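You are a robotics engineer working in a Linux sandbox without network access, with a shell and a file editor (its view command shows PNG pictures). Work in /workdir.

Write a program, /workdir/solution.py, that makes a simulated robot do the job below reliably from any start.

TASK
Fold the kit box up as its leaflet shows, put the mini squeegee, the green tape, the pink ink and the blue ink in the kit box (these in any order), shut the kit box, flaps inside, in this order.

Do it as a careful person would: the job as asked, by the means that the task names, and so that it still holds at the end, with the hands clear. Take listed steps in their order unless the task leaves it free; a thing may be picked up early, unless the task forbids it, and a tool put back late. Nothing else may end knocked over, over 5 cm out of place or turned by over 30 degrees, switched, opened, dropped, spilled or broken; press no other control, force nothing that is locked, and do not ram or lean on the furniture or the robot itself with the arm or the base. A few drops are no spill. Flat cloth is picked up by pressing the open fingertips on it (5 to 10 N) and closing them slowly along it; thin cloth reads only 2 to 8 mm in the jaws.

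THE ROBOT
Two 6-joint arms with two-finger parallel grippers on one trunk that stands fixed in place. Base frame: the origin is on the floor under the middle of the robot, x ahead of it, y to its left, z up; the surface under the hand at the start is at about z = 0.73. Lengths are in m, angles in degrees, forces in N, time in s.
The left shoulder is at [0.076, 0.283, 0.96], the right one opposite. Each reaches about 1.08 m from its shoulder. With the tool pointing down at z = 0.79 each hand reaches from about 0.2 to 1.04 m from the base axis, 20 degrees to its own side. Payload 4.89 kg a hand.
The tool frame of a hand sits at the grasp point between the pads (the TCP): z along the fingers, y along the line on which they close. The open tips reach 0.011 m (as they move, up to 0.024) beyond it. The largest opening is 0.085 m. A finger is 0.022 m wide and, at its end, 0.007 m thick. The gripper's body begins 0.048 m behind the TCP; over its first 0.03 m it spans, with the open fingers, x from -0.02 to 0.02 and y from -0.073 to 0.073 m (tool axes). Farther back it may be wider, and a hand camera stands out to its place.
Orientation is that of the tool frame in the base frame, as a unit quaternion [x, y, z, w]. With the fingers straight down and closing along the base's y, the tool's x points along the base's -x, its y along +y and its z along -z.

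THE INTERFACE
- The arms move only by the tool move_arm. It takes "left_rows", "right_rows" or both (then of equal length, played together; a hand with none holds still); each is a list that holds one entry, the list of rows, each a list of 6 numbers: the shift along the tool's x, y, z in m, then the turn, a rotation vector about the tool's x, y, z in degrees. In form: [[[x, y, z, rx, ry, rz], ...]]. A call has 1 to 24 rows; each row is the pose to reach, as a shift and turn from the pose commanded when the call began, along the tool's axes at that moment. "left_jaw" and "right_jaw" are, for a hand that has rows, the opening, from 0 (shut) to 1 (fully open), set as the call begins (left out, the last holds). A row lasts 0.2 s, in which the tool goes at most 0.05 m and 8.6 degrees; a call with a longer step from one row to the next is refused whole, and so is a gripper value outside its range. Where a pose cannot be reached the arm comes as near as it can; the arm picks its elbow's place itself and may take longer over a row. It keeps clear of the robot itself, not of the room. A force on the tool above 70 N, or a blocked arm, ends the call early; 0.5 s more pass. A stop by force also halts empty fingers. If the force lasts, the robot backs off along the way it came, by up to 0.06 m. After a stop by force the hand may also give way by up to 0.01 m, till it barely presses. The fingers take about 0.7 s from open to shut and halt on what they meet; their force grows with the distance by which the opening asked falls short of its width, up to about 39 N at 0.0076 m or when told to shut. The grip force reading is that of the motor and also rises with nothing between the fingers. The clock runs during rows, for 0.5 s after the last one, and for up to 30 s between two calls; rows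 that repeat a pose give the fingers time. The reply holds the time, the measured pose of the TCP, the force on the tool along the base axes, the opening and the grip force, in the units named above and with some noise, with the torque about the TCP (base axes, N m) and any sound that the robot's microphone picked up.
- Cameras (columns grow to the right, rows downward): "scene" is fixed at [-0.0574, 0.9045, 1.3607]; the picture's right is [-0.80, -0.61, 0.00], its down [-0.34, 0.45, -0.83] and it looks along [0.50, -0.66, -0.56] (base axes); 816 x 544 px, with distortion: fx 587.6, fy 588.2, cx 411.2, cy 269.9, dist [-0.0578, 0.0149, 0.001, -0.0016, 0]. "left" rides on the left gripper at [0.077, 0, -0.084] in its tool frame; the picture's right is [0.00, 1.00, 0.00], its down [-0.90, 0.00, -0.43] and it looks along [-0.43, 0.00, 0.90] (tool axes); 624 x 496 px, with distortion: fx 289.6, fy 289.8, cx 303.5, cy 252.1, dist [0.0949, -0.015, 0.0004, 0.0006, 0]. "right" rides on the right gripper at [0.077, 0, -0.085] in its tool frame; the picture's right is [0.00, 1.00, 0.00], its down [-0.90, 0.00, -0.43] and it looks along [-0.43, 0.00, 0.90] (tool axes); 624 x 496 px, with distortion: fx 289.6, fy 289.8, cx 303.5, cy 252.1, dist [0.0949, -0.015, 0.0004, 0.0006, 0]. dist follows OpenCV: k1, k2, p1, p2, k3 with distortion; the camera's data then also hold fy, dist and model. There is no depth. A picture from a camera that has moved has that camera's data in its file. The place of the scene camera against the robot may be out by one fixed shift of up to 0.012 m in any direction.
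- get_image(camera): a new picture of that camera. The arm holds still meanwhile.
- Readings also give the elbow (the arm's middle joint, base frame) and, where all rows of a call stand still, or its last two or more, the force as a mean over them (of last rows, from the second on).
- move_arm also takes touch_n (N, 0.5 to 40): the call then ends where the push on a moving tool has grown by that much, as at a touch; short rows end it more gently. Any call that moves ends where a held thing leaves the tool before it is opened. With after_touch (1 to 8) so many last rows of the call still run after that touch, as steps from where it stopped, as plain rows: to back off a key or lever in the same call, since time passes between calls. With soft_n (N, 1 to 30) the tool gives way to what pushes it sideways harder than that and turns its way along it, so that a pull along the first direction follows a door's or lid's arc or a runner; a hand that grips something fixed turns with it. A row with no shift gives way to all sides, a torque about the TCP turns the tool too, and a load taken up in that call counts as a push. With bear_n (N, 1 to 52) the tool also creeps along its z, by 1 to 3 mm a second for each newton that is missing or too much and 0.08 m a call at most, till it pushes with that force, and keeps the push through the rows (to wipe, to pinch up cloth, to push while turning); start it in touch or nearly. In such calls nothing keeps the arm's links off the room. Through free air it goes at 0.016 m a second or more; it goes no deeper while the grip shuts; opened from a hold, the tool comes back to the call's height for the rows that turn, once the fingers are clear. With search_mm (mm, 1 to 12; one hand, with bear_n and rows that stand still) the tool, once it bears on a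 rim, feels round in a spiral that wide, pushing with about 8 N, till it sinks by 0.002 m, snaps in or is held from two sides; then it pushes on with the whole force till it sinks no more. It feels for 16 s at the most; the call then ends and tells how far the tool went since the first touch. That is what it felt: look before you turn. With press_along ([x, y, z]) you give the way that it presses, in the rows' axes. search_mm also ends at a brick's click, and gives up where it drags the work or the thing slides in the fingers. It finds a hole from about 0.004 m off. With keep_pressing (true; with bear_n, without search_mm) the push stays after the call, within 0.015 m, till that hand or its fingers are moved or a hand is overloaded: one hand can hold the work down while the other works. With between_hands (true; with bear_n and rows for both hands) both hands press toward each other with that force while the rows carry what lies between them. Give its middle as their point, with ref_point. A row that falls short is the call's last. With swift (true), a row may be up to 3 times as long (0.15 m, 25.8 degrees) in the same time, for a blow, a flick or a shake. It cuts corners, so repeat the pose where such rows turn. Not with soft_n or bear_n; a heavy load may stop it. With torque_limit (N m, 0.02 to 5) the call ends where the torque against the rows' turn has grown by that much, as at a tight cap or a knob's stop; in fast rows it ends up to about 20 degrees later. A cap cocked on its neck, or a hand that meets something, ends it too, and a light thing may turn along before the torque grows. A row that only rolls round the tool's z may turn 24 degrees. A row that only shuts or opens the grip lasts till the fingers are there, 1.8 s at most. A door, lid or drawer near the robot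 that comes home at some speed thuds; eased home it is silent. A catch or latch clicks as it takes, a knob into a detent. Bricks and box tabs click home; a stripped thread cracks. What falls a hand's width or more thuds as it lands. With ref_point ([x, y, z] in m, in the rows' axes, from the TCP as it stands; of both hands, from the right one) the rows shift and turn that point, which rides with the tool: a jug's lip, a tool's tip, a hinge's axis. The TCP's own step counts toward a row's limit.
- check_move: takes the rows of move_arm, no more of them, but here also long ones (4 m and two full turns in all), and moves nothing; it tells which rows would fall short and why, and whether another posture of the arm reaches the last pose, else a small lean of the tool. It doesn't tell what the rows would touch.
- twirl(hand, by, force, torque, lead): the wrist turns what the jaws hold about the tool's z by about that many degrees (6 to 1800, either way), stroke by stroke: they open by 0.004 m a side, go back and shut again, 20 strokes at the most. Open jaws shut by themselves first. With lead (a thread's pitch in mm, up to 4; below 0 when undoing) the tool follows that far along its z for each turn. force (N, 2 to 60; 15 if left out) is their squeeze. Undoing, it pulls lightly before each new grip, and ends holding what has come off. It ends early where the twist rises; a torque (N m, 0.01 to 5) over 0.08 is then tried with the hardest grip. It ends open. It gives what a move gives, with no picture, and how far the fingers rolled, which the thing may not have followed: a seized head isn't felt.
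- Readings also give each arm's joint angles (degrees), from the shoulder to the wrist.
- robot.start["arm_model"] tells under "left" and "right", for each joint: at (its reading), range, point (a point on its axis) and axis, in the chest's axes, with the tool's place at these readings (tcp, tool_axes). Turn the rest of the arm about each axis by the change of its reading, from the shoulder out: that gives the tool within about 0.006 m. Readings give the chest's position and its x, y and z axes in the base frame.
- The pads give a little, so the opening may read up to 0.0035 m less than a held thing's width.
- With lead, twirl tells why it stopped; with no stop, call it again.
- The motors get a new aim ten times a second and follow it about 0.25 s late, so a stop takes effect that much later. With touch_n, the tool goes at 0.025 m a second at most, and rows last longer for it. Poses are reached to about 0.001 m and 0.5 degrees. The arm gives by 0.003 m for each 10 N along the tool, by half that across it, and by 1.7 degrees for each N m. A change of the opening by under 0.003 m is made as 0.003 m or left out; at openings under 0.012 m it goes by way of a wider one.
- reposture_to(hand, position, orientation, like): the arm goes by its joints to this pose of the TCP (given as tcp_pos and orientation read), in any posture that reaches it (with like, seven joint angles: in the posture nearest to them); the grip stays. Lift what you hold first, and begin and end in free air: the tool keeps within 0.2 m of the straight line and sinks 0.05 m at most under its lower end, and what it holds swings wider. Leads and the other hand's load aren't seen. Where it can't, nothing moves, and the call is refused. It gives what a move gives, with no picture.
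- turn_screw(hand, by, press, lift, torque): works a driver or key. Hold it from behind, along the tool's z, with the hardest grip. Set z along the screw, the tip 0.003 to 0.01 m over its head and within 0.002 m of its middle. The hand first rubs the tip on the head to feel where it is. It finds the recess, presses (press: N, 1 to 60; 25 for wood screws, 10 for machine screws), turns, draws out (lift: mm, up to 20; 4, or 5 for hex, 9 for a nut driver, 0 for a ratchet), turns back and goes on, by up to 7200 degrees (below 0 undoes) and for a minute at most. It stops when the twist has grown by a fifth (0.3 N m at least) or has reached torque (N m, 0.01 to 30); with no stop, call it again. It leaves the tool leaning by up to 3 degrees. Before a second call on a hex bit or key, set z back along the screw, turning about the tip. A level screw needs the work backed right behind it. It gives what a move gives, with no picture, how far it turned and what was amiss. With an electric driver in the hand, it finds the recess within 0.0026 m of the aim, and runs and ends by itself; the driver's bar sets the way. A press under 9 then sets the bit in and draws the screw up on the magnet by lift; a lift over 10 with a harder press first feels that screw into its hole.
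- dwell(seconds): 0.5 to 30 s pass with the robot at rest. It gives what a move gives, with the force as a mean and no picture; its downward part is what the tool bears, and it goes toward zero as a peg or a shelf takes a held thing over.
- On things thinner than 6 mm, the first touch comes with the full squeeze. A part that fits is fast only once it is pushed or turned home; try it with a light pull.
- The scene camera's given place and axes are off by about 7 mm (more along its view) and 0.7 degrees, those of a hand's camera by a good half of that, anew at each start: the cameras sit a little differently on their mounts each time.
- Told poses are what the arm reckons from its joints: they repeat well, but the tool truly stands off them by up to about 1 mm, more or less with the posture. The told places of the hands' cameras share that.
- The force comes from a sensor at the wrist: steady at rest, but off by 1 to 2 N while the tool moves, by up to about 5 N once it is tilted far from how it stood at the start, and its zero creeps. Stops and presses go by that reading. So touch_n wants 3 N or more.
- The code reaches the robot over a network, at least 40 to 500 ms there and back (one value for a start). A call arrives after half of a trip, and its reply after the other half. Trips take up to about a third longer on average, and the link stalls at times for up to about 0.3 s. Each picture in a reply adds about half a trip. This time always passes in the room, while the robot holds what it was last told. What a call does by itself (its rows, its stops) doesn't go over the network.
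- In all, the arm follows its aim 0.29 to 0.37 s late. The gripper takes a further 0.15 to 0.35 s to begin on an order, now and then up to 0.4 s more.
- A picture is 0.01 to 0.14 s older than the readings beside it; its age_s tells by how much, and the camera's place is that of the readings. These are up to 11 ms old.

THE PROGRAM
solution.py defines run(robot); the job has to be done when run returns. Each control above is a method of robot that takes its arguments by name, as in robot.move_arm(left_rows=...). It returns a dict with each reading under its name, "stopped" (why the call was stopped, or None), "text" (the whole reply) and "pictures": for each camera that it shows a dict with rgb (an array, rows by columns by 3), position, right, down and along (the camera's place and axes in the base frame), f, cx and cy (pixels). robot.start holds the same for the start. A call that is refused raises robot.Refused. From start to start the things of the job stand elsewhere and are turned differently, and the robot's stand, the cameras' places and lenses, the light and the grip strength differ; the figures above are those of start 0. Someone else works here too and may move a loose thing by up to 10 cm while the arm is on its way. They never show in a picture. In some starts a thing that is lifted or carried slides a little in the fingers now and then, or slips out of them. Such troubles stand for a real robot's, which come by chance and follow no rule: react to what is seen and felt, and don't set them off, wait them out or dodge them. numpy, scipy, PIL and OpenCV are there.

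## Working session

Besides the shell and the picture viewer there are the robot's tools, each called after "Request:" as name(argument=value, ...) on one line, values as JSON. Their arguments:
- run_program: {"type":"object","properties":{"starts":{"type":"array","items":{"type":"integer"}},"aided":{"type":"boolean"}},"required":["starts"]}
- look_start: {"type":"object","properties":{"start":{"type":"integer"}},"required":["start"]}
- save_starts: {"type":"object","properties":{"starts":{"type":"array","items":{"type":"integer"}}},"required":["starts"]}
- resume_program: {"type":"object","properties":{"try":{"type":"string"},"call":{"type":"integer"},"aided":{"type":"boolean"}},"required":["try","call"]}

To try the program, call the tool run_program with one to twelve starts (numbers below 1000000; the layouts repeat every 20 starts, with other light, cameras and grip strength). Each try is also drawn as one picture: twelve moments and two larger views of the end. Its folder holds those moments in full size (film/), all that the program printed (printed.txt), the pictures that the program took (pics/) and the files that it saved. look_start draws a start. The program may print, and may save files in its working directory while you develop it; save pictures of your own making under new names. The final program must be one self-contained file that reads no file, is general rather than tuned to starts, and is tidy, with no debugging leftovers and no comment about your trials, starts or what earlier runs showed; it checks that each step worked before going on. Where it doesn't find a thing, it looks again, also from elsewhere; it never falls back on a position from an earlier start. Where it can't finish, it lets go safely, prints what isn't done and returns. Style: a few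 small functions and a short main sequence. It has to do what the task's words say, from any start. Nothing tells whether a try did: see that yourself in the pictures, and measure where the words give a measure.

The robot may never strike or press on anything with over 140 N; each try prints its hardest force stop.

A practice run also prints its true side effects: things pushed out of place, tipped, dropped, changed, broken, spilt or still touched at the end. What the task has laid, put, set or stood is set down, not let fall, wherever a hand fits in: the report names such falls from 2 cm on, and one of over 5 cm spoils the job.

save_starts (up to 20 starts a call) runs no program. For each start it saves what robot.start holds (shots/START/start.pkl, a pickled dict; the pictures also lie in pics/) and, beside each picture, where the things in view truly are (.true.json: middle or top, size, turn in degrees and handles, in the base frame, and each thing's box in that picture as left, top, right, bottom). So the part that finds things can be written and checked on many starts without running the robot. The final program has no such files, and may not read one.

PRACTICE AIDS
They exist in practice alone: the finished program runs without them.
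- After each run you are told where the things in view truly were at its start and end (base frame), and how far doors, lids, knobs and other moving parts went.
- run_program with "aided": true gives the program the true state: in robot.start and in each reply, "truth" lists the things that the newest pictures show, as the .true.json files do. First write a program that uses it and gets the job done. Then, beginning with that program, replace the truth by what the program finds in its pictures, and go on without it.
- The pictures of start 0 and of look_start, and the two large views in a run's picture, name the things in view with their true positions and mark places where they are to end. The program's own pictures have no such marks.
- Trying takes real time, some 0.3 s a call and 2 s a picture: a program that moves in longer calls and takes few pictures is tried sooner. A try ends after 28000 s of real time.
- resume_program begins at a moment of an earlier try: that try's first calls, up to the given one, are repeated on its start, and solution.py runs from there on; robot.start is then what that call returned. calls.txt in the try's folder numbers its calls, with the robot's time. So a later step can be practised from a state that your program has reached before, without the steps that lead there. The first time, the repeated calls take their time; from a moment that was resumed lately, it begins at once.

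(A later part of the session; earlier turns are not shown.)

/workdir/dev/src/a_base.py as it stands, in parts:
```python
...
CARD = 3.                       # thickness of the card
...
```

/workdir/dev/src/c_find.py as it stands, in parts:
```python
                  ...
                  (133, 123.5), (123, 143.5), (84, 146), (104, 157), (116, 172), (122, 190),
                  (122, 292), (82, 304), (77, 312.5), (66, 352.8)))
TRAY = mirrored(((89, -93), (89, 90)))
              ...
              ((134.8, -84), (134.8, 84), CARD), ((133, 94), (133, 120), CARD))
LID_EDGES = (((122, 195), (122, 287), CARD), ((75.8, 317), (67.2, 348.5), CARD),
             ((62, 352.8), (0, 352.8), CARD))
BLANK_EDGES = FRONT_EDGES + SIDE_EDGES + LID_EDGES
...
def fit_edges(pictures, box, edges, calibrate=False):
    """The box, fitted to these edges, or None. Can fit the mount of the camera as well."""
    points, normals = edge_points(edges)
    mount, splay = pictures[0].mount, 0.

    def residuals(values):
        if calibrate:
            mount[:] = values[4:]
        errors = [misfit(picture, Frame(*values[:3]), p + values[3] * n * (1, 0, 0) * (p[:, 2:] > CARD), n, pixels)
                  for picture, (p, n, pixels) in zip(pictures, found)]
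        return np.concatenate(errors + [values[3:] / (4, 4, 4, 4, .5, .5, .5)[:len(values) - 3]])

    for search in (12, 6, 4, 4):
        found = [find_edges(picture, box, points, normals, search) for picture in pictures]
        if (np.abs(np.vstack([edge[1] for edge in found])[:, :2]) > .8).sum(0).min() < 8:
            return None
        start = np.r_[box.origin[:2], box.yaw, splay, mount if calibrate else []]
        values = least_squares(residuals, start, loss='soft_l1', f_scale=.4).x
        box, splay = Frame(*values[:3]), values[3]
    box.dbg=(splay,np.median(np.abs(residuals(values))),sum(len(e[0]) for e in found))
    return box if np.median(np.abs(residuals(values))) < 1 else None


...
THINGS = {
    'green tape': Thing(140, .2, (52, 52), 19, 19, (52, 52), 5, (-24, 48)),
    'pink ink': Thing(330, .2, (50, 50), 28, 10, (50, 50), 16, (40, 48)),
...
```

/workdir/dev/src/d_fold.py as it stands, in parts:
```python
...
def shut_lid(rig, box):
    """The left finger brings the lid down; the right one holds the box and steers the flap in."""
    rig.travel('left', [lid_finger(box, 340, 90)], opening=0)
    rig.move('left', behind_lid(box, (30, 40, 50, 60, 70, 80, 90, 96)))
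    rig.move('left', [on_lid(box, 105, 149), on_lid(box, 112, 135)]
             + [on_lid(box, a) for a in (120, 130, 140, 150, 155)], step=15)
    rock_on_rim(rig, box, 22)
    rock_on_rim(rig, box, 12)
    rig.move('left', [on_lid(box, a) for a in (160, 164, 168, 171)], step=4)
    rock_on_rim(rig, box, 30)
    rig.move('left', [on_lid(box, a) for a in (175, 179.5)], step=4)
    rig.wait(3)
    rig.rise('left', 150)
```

```bash
cd /workdir/dev/src; cat e_move.py f_main.py; cat ../build.sh; ls ..; cat dev_aided.py run_dbg.py; cat ../res.py
```

```text
# ---------------------------------------------------------------- looking round

SURVEY_VIEWS = [TABLE.pose(eye, tool(180), CAMERA) for eye in ((320, -170, 545), (330, 200, 500))]
CLOSE_VIEWS = [TABLE.pose(eye, tool(heading), CAMERA) for eye, heading in
               (((375, 275, 325), 135), ((400, 45, 385), 270), ((435, 120, 355), 330))]
OTHER_VIEWS = [TABLE.pose(eye, tool(225), CAMERA) for eye in ((480, -200, 450), (400, 50, 450))]


def stand_aside(rig):
    """Both hands up, and the left one out of the right camera's way."""
    for hand in HANDS:
        rig.rise(hand, 280)
    rig.travel('left', [TABLE.pose((500, 520, 310), tool(180))])


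def look_round(rig, views):
    return [look(rig, 'right', [view]) for view in views]


def find_box(rig, shape, edges, pictures, calibrate=False):
    """Find the box anew in these pictures, or else in more of them."""
    for views in ([], OTHER_VIEWS, SURVEY_VIEWS):
        pictures = pictures * (views is not SURVEY_VIEWS) + look_round(rig, views)
        rough = match_shape(pictures, shape, edges[0][2])
        box = rough and fit_edges(pictures, rough, edges, calibrate)
        if box:
            rig.box = box
            return
    raise Failed('the kit box is not to be seen')


def survey_table(rig, names, pictures):
    """A survey in which the named things are found, with more pictures if need be."""
    for views in ([], OTHER_VIEWS[:1], OTHER_VIEWS[1:], CLOSE_VIEWS[1:2]):
        pictures = pictures + look_round(rig, views)
        survey = Survey(pictures, rig.box)
        if all(name in survey.things for name in names):
            return survey
    raise Failed('not to be seen: ' + ', '.join(name for name in names if name not in survey.things))


# ---------------------------------------------------------------- moving the things

def grasp(thing, frame, height=0.):
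    """The right hand on a thing whose underside is at that height; the camera is toward its x."""
    return frame.pose((0, 0, thing.grip + height), tool(0), (0, 0, finger_reach(thing.size[1])))


def grasps(survey, name, frame):
    """Ways to have the hand on a thing there, each with a score for its room; the best first."""
    thing = THINGS[name]
    low, tall = room(survey.obstacles(name)), room(survey.tall)
    fingers = [(x, side * (thing.size[1] / 2 + y), 0) for side in (1, -1) for x in (-HALF, 0, HALF) for y in (8, 15)]
    body = mirrored(((0, -73), (20, -73), (20, 73), (0, 73))).tolist() + [(-55, -35, 0), (-55, 35, 0), (100, 0, 0)]
    headings = range(135, 316, 15) if is_round(thing) else [h for h in frame.yaw % 180 + vec(0, 180) if 95 < h < 340]
    ways = [Frame(*frame.origin[:2], heading) for heading in headings]
    return sorted(((min(read_map(low, way.to_base(fingers)).min(), 12) / 12
                    + min(read_map(tall, way.to_base(body)).min(), 30) / 15
                    - abs(way.yaw - 240) / 1000, way) for way in ways), key=lambda way: -way[0])


def in_reach(rig, name, ways):
    for _, way in ways:
        if rig.reaches('right', [grasp(THINGS[name], way, height) for height in (170, 60, 0)]):
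            return way
    return None


def on_near_side(pose):
    """The same pose drawn back from the far side of the table, where tall things stand."""
    return np.minimum(pose[0], (480, np.inf, np.inf)), pose[1]


def pick_up(rig, survey, name):
    """Look at the thing from close by and take it. Returns whether it is in the hand."""
    thing, frame = THINGS[name], survey.things[name]
    for _ in range(4):
        way = in_reach(rig, name, grasps(survey, name, frame))
        if way is None:
            raise Failed(f'the {name} is out of reach')
        above = grasp(thing, way, 170)
        frame = find_thing(look(rig, 'right', [on_near_side(above), above]), thing)
        if frame is None:
            return False
        twist = 0 if is_round(thing) else (frame.yaw - way.yaw + 90) % 180 - 90
        if frame.near(way, 12) and abs(twist) < 12:
            break
    else:
        return False
    way, width = Frame(*frame.origin[:2], way.yaw + twist), thing.size[1]
    rig.move('right', [grasp(thing, way, 36 - thing.grip)], opening=width + 16)
    if not rig.move('right', [grasp(thing, way)], step=8, touch_n=6):
        rig.grip('right', width - 9)
        if abs(rig.opening('right') - width) < 5:
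            return True
        rig.grip('right', width + 16)
    rig.rise('right', 110)
    return False


def set_down(rig, name, place, floor, height):
    """Carry the thing over at that height and lower it until it stands on the floor there."""
    thing = THINGS[name]
    position, axes = rig.aim['right']
    lifted, above = (vec(*position[:2], grasp(thing, place, height)[0][2]), axes), grasp(thing, place, height)
    path = [lifted, on_near_side(lifted), on_near_side(above), above]
    if not rig.move('right', path, step=30, laden=True):
        rig.move('right', [grasp(thing, place, floor - 2)], step=8, touch_n=5, laden=True)
    rig.grip('right', thing.size[1] + 7)
    rig.rise('right', 130)
    rig.move('right', [on_near_side(rig.aim['right'])])


def free_place(rig, survey, name, zone):
    """The nearest spot outside the zone where there is room for the thing and the hand."""
    thing, (x, y, _) = THINGS[name], survey.things[name].origin
    need = 55 if is_round(thing) else 62
    score = (np.minimum(room(survey.obstacles(name)), need) + np.minimum(room(survey.tall), 90) / 3
             - np.hypot(MAP_X - x, MAP_Y - y) / 25)
    radius = 30 if is_round(thing) else 50
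    score[(room(zone) < radius) | (room(survey.obstacles(name)) < radius + 4) | (MAP_Y < -380)] = -np.inf
    while np.isfinite(score.max()):
        peak = np.unravel_index(score.argmax(), score.shape)
        ways = grasps(survey, name, Frame(MAP_X[peak], MAP_Y[peak], 90))
        place = in_reach(rig, name, ways[:2])
        if place:
            return place
        score[np.hypot(MAP_X - MAP_X[peak], MAP_Y - MAP_Y[peak]) < 25] = -np.inf
    raise Failed(f'there is no room to put the {name} aside')


# ---------------------------------------------------------------- making room

NOOK = mirrored(((110, -182), (110, -140)))     # room for a finger at the front of the blank


def work_zone(box, goal, shapes):
    """Where these shapes pass as the box slides to the goal, and where the hands will work."""
    stages = [box.toward(goal, share) for share in np.linspace(0, 1, 15)]
    return (draw([stage.to_base(shape) for stage in stages for shape in shapes], 10)
            | draw([Frame(*LID_SPOT).to_base(mirrored(((175, -130), (175, 500))))]))


def cage(box, slack, height):
    """The left jaws round a corner of the flap, the right finger in the opposite nook."""
    out = vec(cos(53), sin(53), 0)
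    return {'left': box.pose(vec(66, 352.8, height) + (slack - 8) * out, tool(233), (0, 0, finger_reach(50))),
            'right': box.pose(vec(-91, -159.6, height) - slack * out, tool(270))}


def slide_blank(rig, goal):
    """Take the blank loosely between both hands and slide it over the table."""
    box = rig.box

    def move(*stages, **options):
        rig.move_both({hand: [stage[hand] for stage in stages] for hand in HANDS}, **options)

    rig.travel('right', [cage(box, 9, 280)['right'], cage(box, 9, 60)['right']], opening=0)
    rig.travel('left', [cage(box, 9, 300)['left'], cage(box, 9, 60)['left']], opening=50)
    move(cage(box, 9, 8), cage(box, 9, -.7), cage(box, 1, -.7))
    move(*[cage(box.toward(goal, share), 1, -.7) for share in np.linspace(.1, 1, 10)], step=12, turn=2)
    move(cage(goal, 8, -.7), cage(goal, 8, 60))
    stand_aside(rig)


def slide_tray(rig, goal):
    """Take the box by its front wall and pull it over the table."""
    box = rig.box
    rig.travel('right', [straddle(box, -102, 110, 28), straddle(box, -102, 60, 28)], opening=28)
    rig.move('right', [straddle(box, -102, 32, 28)], step=8, touch_n=8)
    rig.grip('right', 0)
    if 3 < rig.opening('right') < 13:
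        rig.move('right', [straddle(goal, -102, 32, 28)], step=15, turn=3)
    rig.grip('right', 24)
    stand_aside(rig)


def make_room(rig, goal, folded):
    """Put aside what is in the way, and slide the box to where both hands can work on it."""
    shape, edges, slide = (TRAY, WALL_EDGES, slide_tray) if folded else (BLANK, BLANK_EDGES, slide_blank)
    stand_aside(rig)
    for _ in range(16):
        pictures = look_round(rig, SURVEY_VIEWS)
        find_box(rig, shape, edges, pictures)
        survey, zone = survey_table(rig, THINGS, pictures), work_zone(rig.box, goal, [shape] if folded else [shape, NOOK])
        in_way = [name for name, frame in survey.things.items() if (draw([footprint(THINGS[name], frame)]) & zone).any()]
        if in_way:
            name = max(in_way, key=lambda name: grasps(survey, name, survey.things[name])[0][0])
            place = free_place(rig, survey, name, zone)
            if pick_up(rig, survey, name):
                set_down(rig, name, place, 0, 38)
        elif rig.box.near(goal, 15, 3):
            return
        else:
            slide(rig, goal)
    raise Failed('no room could be made for the box')


# ---------------------------------------------------------------- the stages of the job

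def measure(rig, eye, axes, edges, needed=True):
    """Look at the box from this place over it, and fit it anew. Returns the picture."""
    picture = look(rig, 'right', [rig.box.pose(eye, axes, CAMERA)])
    box = fit_edges([picture], rig.box, edges)
    if box is None and needed:
        raise Failed('the box is not where it was')
    rig.box = box or rig.box
    return picture


def work_through(rig, picture, look_again, steps):
    """Each step has a line where card is seen until the step has worked."""
    for what, start, end, step in steps:
        tries = 0
        while shows_card(picture, rig.box, start, end):
            if tries == 3:
                raise Failed(f'the {what} would not fold')
            step()
            picture, tries = look_again(), tries + 1


def calibrate(rig):
    stand_aside(rig)
    find_box(rig, BLANK, BLANK_EDGES, look_round(rig, SURVEY_VIEWS + CLOSE_VIEWS), calibrate=True)


def lock_front(rig):
    roll_front(rig, rig.box)
    for _ in range(3):
        seat_tabs(rig, rig.box)
        if rig.clicks >= 2:
            break
    rig.grip('right', 30)
    rig.rise('right', 110)
    rig.travel('right', [rig.box.pose((0, -160, 200), tool(180))])
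    hold_down(rig, 'left', rig.box, 10, 30)


def fold_front(rig):
    def look_again(needed=False):
        return measure(rig, (0, -110, 400), tool(180, 13, -12), FRONT_EDGES + LID_EDGES, needed)

    make_room(rig, Frame(*FRONT_SPOT), folded=False)
    rig.travel('right', [rig.box.pose((0, -160, 300), tool(180))])
    hold_down(rig, 'left', rig.box, 10, 30)
    work_through(rig, look_again(needed=True), look_again, [
        *[('side wall', (121 * s, -70, CARD), (121 * s, 40, CARD), lambda s=s: fold_side(rig, rig.box, s)) for s in (1, -1)],
        *[('front ear', (98 * s, -112, 0), (98 * s, -135, 0), lambda s=s: fold_ear(rig, rig.box, s, -1, 82)) for s in (-1, 1)],
        ('inner wall', (-60, -137, CARD), (60, -137, CARD), lambda: crease_front(rig, rig.box)),
        ('front wall', (-60, -101, 0), (60, -101, 0), lambda: lock_front(rig))])


def fold_back(rig):
    def look_again(needed=False):
        return measure(rig, (0, 50, 400), tool(180, 13, -12), WALL_EDGES, needed)

    make_room(rig, Frame(*LID_SPOT), folded=True)
    rig.travel('right', [rig.box.pose((0, 0, 300), tool(180))])
    hold_down(rig, 'left', rig.box, 235, 30)
    work_through(rig, look_again(needed=True), look_again, [
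        *[('back ear', (96 * s, 115, 0), (96 * s, 138, 0), lambda s=s: fold_ear(rig, rig.box, s, 1, 89)) for s in (-1, 1)],
        *[('wing', (109 * s, 200, CARD), (109 * s, 280, CARD), lambda s=s: fold_wing(rig, rig.box, s)) for s in (1, -1)]])
    rig.rise('left', 110)


def view_tray(rig, needed=True):
    return measure(rig, (0, -90, 330), tool(270), WALL_EDGES, needed)


def raise_lid(rig):
    def look_again():
        rig.rise('right', 110)
        view_tray(rig)
        return look(rig, 'left', [lid_finger(rig.box, 360, 230), rig.box.pose((0, 400, 340), tool(90), CAMERA)])

    def flap():
        rig.travel('left', [lid_finger(rig.box, 360, 110)])
        hold_down(rig, 'right', rig.box, 170, -30)
        fold_flap(rig, rig.box)

    def lid():
        hold_rim(rig, rig.box)
        lift_lid(rig, rig.box)
        raise_back_wall(rig, rig.box)

    work_through(rig, look_again(), look_again, [
        ('flap', (-50, 346, CARD), (50, 346, CARD), flap),
        ('back wall', (-50, 300, CARD), (50, 300, CARD), lid)])


def is_inside(rig, frame):
    return np.abs(rig.box.to_local(frame.origin)[:2]).max() < 75


def pack(rig):
    for _ in range(12):
        survey = survey_table(rig, THINGS, [view_tray(rig)] + look_round(rig, SURVEY_VIEWS[:1]))
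        outside = [name for name, frame in survey.things.items() if not is_inside(rig, frame)]
        if not outside:
            return
        name = outside[0]
        if pick_up(rig, survey, name):
            place = Frame(*rig.box.to_base((*THINGS[name].place, 0))[:2], rig.box.yaw + 270)
            set_down(rig, name, place, CARD, 63)
    raise Failed('not in the box: ' + ', '.join(outside))


def shut(rig):
    view_tray(rig)
    hold_rim(rig, rig.box)
    shut_lid(rig, rig.box)
    stand_aside(rig)
    view_tray(rig, needed=False)
    picture = look(rig, 'right', [rig.box.pose((-110, 20, 220), tool(180, -18), CAMERA)])
    if (shows_card(picture, rig.box, (94, -75, RIM + 1), (94, -30, RIM + 1))
            or shows_card(picture, rig.box, (-50, -99, RIM + 1), (50, -99, RIM + 1))):
        raise Failed('the lid is not down')


STAGES = (calibrate, fold_front, fold_back, raise_lid, pack, shut)
#!/bin/sh
cd /workdir/dev/src; cat a_base.py b_see.py c_find.py d_fold.py e_move.py $(ls f_main.py 2>/dev/null) "$@" > /workdir/solution.py; python3 -c "import ast;exec(open('/workdir/solution.py').read())"
build.sh
dims.py
layouts.py
lib0.py
lib1.py
lib2.py
lib3.py
mosaic.py
res.py
run_dbg.py
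src
t1.py
t2.py
t3.py
t4.py
util.py
vt.py


# ================= dev overlay
np.set_printoptions(precision=1,suppress=True,linewidth=200)
SHORT={'left side':'LS','right side':'RS','left front ear':'LFE','right front ear':'RFE','left back ear':'LBE','right back ear':'RBE','front wall':'FW','wall top':'WT','inner wall':'IW','back wall':'BW','lid':'LID','left lid wing':'LW','right lid wing':'RW','lid flap':'FL'}
class Spy:
    def __init__(s,robot): s.r=robot; s.start=robot.start; s.T={}; s.n=0; s.Refused=robot.Refused; s.note(robot.start); s.fmax=0; s.log=[]
    def note(s,r):
        for t in r.get('truth',[]): s.T[t['name']]=t
    def __getattr__(s,name):
        f=getattr(s.r,name)
        def call(**k):
            r=f(**k); s.n+=1; s.note(r)
            if name=='get_image': s.log.append((s.n,k['camera'],dict(s.T)))
            if name=='move_arm':
                s.fmax=max(s.fmax,*[np.linalg.norm(r[h+'_wrist_force']) for h in HANDS if h+'_rows' in k and 'bear_n' not in k],0)
                ex=[l[:130] for l in r['text'].split('\n') if not l.startswith(('time_s','left_','right_','chest','left joints','right joints','stops so far')) and 'changed by as much' not in l and ('left the tool' not in l or VERBOSE)]
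                if ex: print('   !',s.n,ex)
            return r
        return call
VERBOSE=False
def show(rig,tag,only=None):
    T=rig.robot.T; k=T.get('kit box')
    an=' '.join(f"{v}{T['kit box '+n]['now']:.0f}" for n,v in SHORT.items() if 'kit box '+n in T and abs(T['kit box '+n]['now'])>1.5 and (only is None or v in only))
    b=rig.box
    print(f"#{rig.robot.n} {tag} F{rig.robot.fmax:.0f}",b and f"[{b.origin[0]:.0f},{b.origin[1]:.0f},{b.yaw:.1f}]",k and b and f"err({b.origin[0]-k['centre'][0]*1000:.1f},{b.origin[1]-k['centre'][1]*1000:.1f})",an); rig.robot.fmax=0
def trace(name,fmt):
    f=globals()[name]
    def g(*a,**k):
        r=f(*a,**k); fmt(r,*a); return r
    globals()[name]=g
def fr(f): return f and f"({f.origin[0]:.0f},{f.origin[1]:.0f},{f.yaw:.0f})"
def dump(rig):
    import pickle; pickle.dump((rig.robot.log,rig.mount,rig.white),open('log.pkl','wb'))
LAST={}
def ch(rig):
    T=rig.robot.T; now={v:round(T['kit box '+n]['now']) for n,v in SHORT.items() if 'kit box '+n in T}
    o=[v for v in now if abs(now[v]-LAST.get(v,0))>3]; LAST.update({v:now[v] for v in o}); return o
trace('find_box',lambda r,rig,*a:show(rig,'box',()))
trace('measure',lambda r,rig,*a:show(rig,'m',ch(rig)))
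trace('pick_up',lambda r,rig,s,n:print(' pick',n,fr(s.things[n]),r,'w%.1f'%rig.opening('right')))
trace('set_down',lambda r,rig,n,p,*a:print(' set',fr(p)))
def run(robot):
    rig=Rig(Spy(robot))
    try:
        for st in STAGES: st(rig)
    except Failed as e: print('FAILED',e)
    show(rig,'end'); dump(rig)
"""res.py RUN CALL 'code'  -> builds a solution that resumes with that run's calibration"""
import sys,pickle,subprocess,numpy as np
run,call,code=sys.argv[1],int(sys.argv[2]),sys.argv[3]
log,mount,white=pickle.load(open(f'/workdir/runs/{run}/log.pkl','rb'))
k=[T for n,c,T in log if n<=call and 'kit box' in T]
k=k[-1]['kit box'] if k else dict(centre=(.395,.02),yaw=0)
s=open('/workdir/dev/src/run_dbg.py').read()
s=s.replace("        for st in STAGES: st(rig)",f"        rig.mount={{h:np.array(v) for h,v in { {h:v.tolist() for h,v in mount.items()} }.items()}}; rig.white={ {h:np.array(v).tolist() for h,v in white.items()} }; rig.box=Frame({k['centre'][0]*1000},{k['centre'][1]*1000},{k['yaw']}); rig.robot.n={call}\n"+''.join('        '+l+'\n' for l in code.split('\n')))
open('/tmp/run.py','w').write(s); subprocess.run(['/workdir/dev/build.sh','dev_aided.py','/tmp/run.py'])
```

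```bash
cd /workdir; ls runs | tail -8; ls runs/049_start26 runs/049_start26/film; cat dev/layouts.py | head -40; cat dev/vt.py; cat dev/mosaic.py
```

```text
043_start26
043_start32
044_start26
045_start26
046_start26
047_start26
048_start26
049_start26
runs/049_start26:
calls.txt
film
film.png
log.pkl
pics
printed.txt
solution.py

runs/049_start26/film:
00_508s.png
01_536s.png
02_536s.png
03_566s.png
04_596s.png
05_596s.png
06_629s.png
07_629s.png
08_664s.png
09_699s.png
10_699s.png
11_721s.png
import json,glob,numpy as np,cv2,pickle
def things(s):
    T={}
    for f in glob.glob(f'/workdir/shots/{s}/pics/*.true.json'):
        for t in json.load(open(f))['things']: T[t['name']]=t
    return T
OUT=np.array([(84,-196),(84,-146),(88,-140),(89.5,-148),(133,-148),(135,-88),(135,88),(133,143.5),(82,146),(122,190),(122,305),(77,312),(66,352.5)])/1000
OUT=np.r_[OUT,OUT[::-1]*[-1,1]]
def rz(a): a=np.radians(a); return np.array([[np.cos(a),-np.sin(a)],[np.sin(a),np.cos(a)]])
if __name__=='__main__':
    tiles=[]
    for s in range(20):
        T=things(s); im=np.full((270,390,3),255,np.uint8)
        px=lambda P:np.int32(np.c_[(0.8-P[:,1])*280,(1.05-P[:,0])*280])
        for n,t in T.items():
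            if n.startswith('kit box ') : continue
            c=np.array(t['centre'][:2])
            if n=='kit box': P=OUT@rz(t['yaw']).T+c; col=(80,140,190)
            else:
                P=np.array([(1,1),(1,-1),(-1,-1),(-1,1)])*np.array(t['size'][:2])/2@rz(t['yaw']).T+c
                col={'mini squeegee':(0,120,255),'green tape':(0,180,0),'pink ink':(200,0,255),'blue ink':(255,0,0)}.get(n,(150,150,150))
            cv2.fillPoly(im,[px(P)],col)
        cv2.polylines(im,[px(np.array([(0.17,0.6),(0.17,-0.6)]))],0,(0,0,0))
        cv2.polylines(im,[px(np.array([(0.1,0),(1,0)]))],0,(200,200,200))
        cv2.putText(im,str(s),(5,20),0,0.7,(0,0,0),2); cv2.rectangle(im,(0,0),(389,269),(0,0,0)); tiles.append(im)
        k=T.get('kit box'); l=T.get('box leaflet')
        print(s,k['centre'][:2],k['yaw'],k['size'],'leaf',l and (l['centre'][:2],l['yaw']),[n for n in T if not n.startswith('kit box') and 'leaflet' not in n and n not in('mini squeegee','green tape','pink ink','blue ink')],sum(n in T for n in('mini squeegee','green tape','pink ink','blue ink')))
    cv2.imwrite('/tmp/v.png',cv2.vconcat([cv2.hconcat(tiles[i:i+4]) for i in range(0,20,4)]))
import json,glob,pickle,sys,numpy as np,cv2
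sys.path.insert(0,'/workdir/dev'); from mosaic import mosaic
for f in ('a_base','b_see','c_find','d_fold','e_move'):
    try: exec(open(f'/workdir/dev/src/{f}.py').read())
    except FileNotFoundError: pass
np.set_printoptions(precision=2,suppress=True,linewidth=200)
def data(png):
    d=json.load(open(png[:-4]+'.json')); d['rgb']=cv2.imread(png)[:,:,::-1].copy(); return d
def pics(run,cam='right'): return [data(f) for f in sorted(glob.glob(f'/workdir/runs/{run}/pics/*_{cam}.png'))[1:]]
def u8(rgb,k=140): return np.clip(rgb[...,::-1]*k,0,255).astype(np.uint8)
def truebox(T):
    P={'kit box':(0,0),'kit box lid':(0,226.05),'kit box inner wall':(0,-169.8),'kit box lid flap':(0,332.5),'kit box front wall':(0,-115.75),'kit box back wall':(0,115.65),'kit box wall top':(0,-143.2),'kit box left side':(-110.7,0),'kit box right side':(110.7,0)}
    a=np.array([P[n] for n in P if n in T],float); b=np.array([T[n]['centre'][:2] for n in P if n in T])*1000
    za=a@[1,1j]; zb=b@[1,1j]; r=((zb-zb.mean())*np.conj(za-za.mean())).sum(); r/=abs(r); o=zb.mean()-r*za.mean()
    return Frame(o.real,o.imag,np.degrees(np.angle(r)))
def load(run):
    log,mount,white=pickle.load(open(f'/workdir/runs/{run}/log.pkl','rb')); out=[]
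    files=sorted(f for f in glob.glob(f'/workdir/runs/{run}/pics/*.png') if not f.split('/')[-1].startswith('000'))
    for f,(n,cam,T) in zip(files,log): p=Picture(data(f),mount[cam],white[cam]); p.n=n; p.T=T; p.cam=cam; p.file=f; out.append(p)
    return out
def tbox(p):
    k=p.T['kit box']; return Frame(k['centre'][0]*1000,k['centre'][1]*1000,k['yaw'])
def overlay(p,box,edges,search=6):
    im=u8(p.rgb); pts,n=edge_points(edges); f=find_edges(p,box,pts,n,search)
    for u in p.project(box.to_base(pts)): cv2.circle(im,tuple(np.int32(u)),1,(0,0,255),-1)
    for u in f[2]: cv2.circle(im,tuple(np.int32(u)),1,(0,255,0),-1)
    cv2.putText(im,str(p.n),(4,16),0,.6,(0,255,255),2)
    return im
import cv2,sys,numpy as np
def mosaic(ims,cols,scale=1.0,out='/tmp/v.png'):
    ims=[cv2.resize(i,None,fx=scale,fy=scale,interpolation=cv2.INTER_AREA if scale<1 else cv2.INTER_CUBIC) for i in ims]
    h=max(i.shape[0] for i in ims); w=max(i.shape[1] for i in ims)
    ims=[cv2.copyMakeBorder(i if i.ndim==3 else cv2.cvtColor(i,cv2.COLOR_GRAY2BGR),0,h-i.shape[0]+2,0,w-i.shape[1]+2,cv2.BORDER_CONSTANT) for i in ims]
    while len(ims)%cols: ims.append(ims[0]*0)
    cv2.imwrite(out,cv2.vconcat([cv2.hconcat(ims[i:i+cols]) for i in range(0,len(ims),cols)]))
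if __name__=='__main__': mosaic([cv2.imread(f) for f in sys.argv[3:]],int(sys.argv[1]),float(sys.argv[2]))
```

View /workdir/start0/pics/000_scene.png

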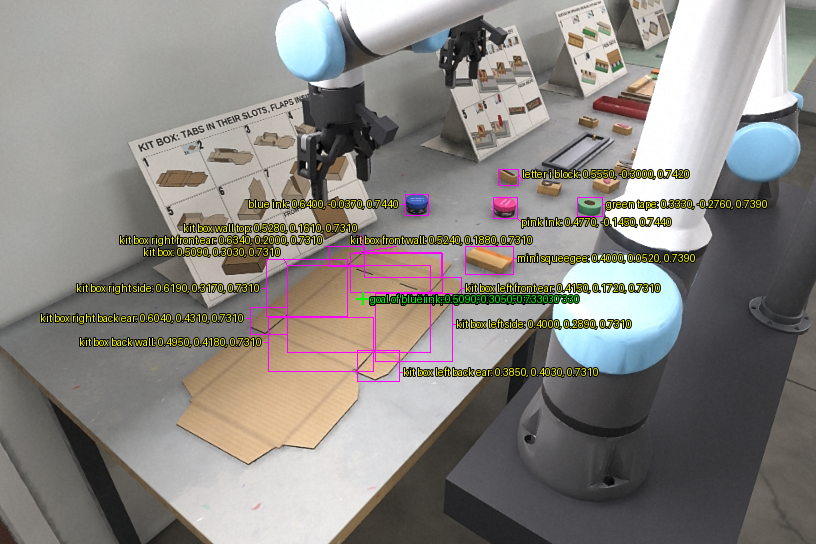

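```bash
cd /workdir/dev/src; python3 - <<'E'
import re
def sub(f,a,b,n=1):
    s=open(f).read(); assert s.count(a)>=1,(f,a); open(f,'w').write(s.replace(a,b) if n==0 else s.replace(a,b,n))
sub('c_find.py',"(122, 292), (82, 304), (77, 312.5)","(122, 291), (82, 306), (77, 312.5)")
sub('c_find.py',"""LID_EDGES = (((122, 195), (122, 287), CARD), ((75.8, 317), (67.2, 348.5), CARD),
             ((62, 352.8), (0, 352.8), CARD))""","""LID_EDGES = (((122, 195), (122, 287), CARD), ((118, 292.5), (87, 304.5), CARD),
             ((75.8, 317), (67.2, 348.5), CARD), ((62, 352.8), (0, 352.8), CARD))""")
sub('c_find.py',".sum(0).min() < 8",".sum(0).min() < 4")
sub('c_find.py',"    box.dbg=(splay,np.median(np.abs(residuals(values))),sum(len(e[0]) for e in found))\n","")
sub('c_find.py',"(52, 52), 19, 19, (52, 52)","(52, 52), 19, 10, (52, 52)")
sub('d_fold.py',"for a in (175, 179.5)","for a in (175, 178)")
E
cd /workdir; cat runs/049_start26/printed.txt | tail -30; tail -32 runs/049_start26/calls.txt | cut -c1-220
```

```text
#282 m F1 [396,24,-0.2] err(-0.7,0.3) LS90 RS91 LFE90 RFE90 FW89 WT85 IW94 LW93 RW90 FL55
 pick green tape (434,-149,0) True w51.5
 set (372,72,270)
#297 m F2 [396,24,-0.2] err(-0.8,0.4) LBE94 RBE95 BW37
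 pick pink ink (571,-193,0) True w49.7
 set (436,72,270)
#312 m F2 [396,24,-0.2] err(-0.5,-0.9) 
 pick mini squeegee (349,-180,90) True w49.9
 set (420,0,270)
#327 m F2 [396,24,-0.2] err(-0.6,-0.7) 
 pick blue ink (512,-141,0) True w49.9
 set (356,-1,270)
#342 m F2 [396,24,-0.2] err(-0.7,-0.8) 
#346 m F2 [396,24,-0.2] err(-0.6,-1.1) 
#364 m F7 [397,25,-0.2] err(-0.2,-0.8) LID95 FL85
#366 end F1 [397,25,-0.2] err(-0.2,-0.8) LS90 RS90 LFE90 RFE90 LBE89 RBE90 FW89 WT85 IW94 BW88 LID95 LW93 RW90 FL85
335 657.1 s move_arm
336 660.5 s move_arm
337 664.0 s move_arm
338 665.9 s move_arm
339 667.7 s move_arm
340 668.6 s move_arm
341 670.3 s move_arm
342 670.4 s get_image
343 674.1 s move_arm
344 674.3 s get_image
345 678.3 s move_arm
346 678.7 s get_image
347 681.0 s move_arm
348 682.1 s move_arm
349 683.4 s move_arm
350 685.9 s move_arm
351 688.4 s move_arm
352 691.5 s move_arm
353 693.0 s move_arm
354 694.4 s move_arm
355 697.3 s move_arm
356 699.0 s move_arm
357 700.9 s move_arm
358 704.5 s dwell
359 706.2 s move_arm
360 708.0 s move_arm
361 710.3 s move_arm
362 714.6 s move_arm
363 716.6 s move_arm
364 716.7 s get_image
365 720.4 s move_arm
366 720.5 s get_image
```

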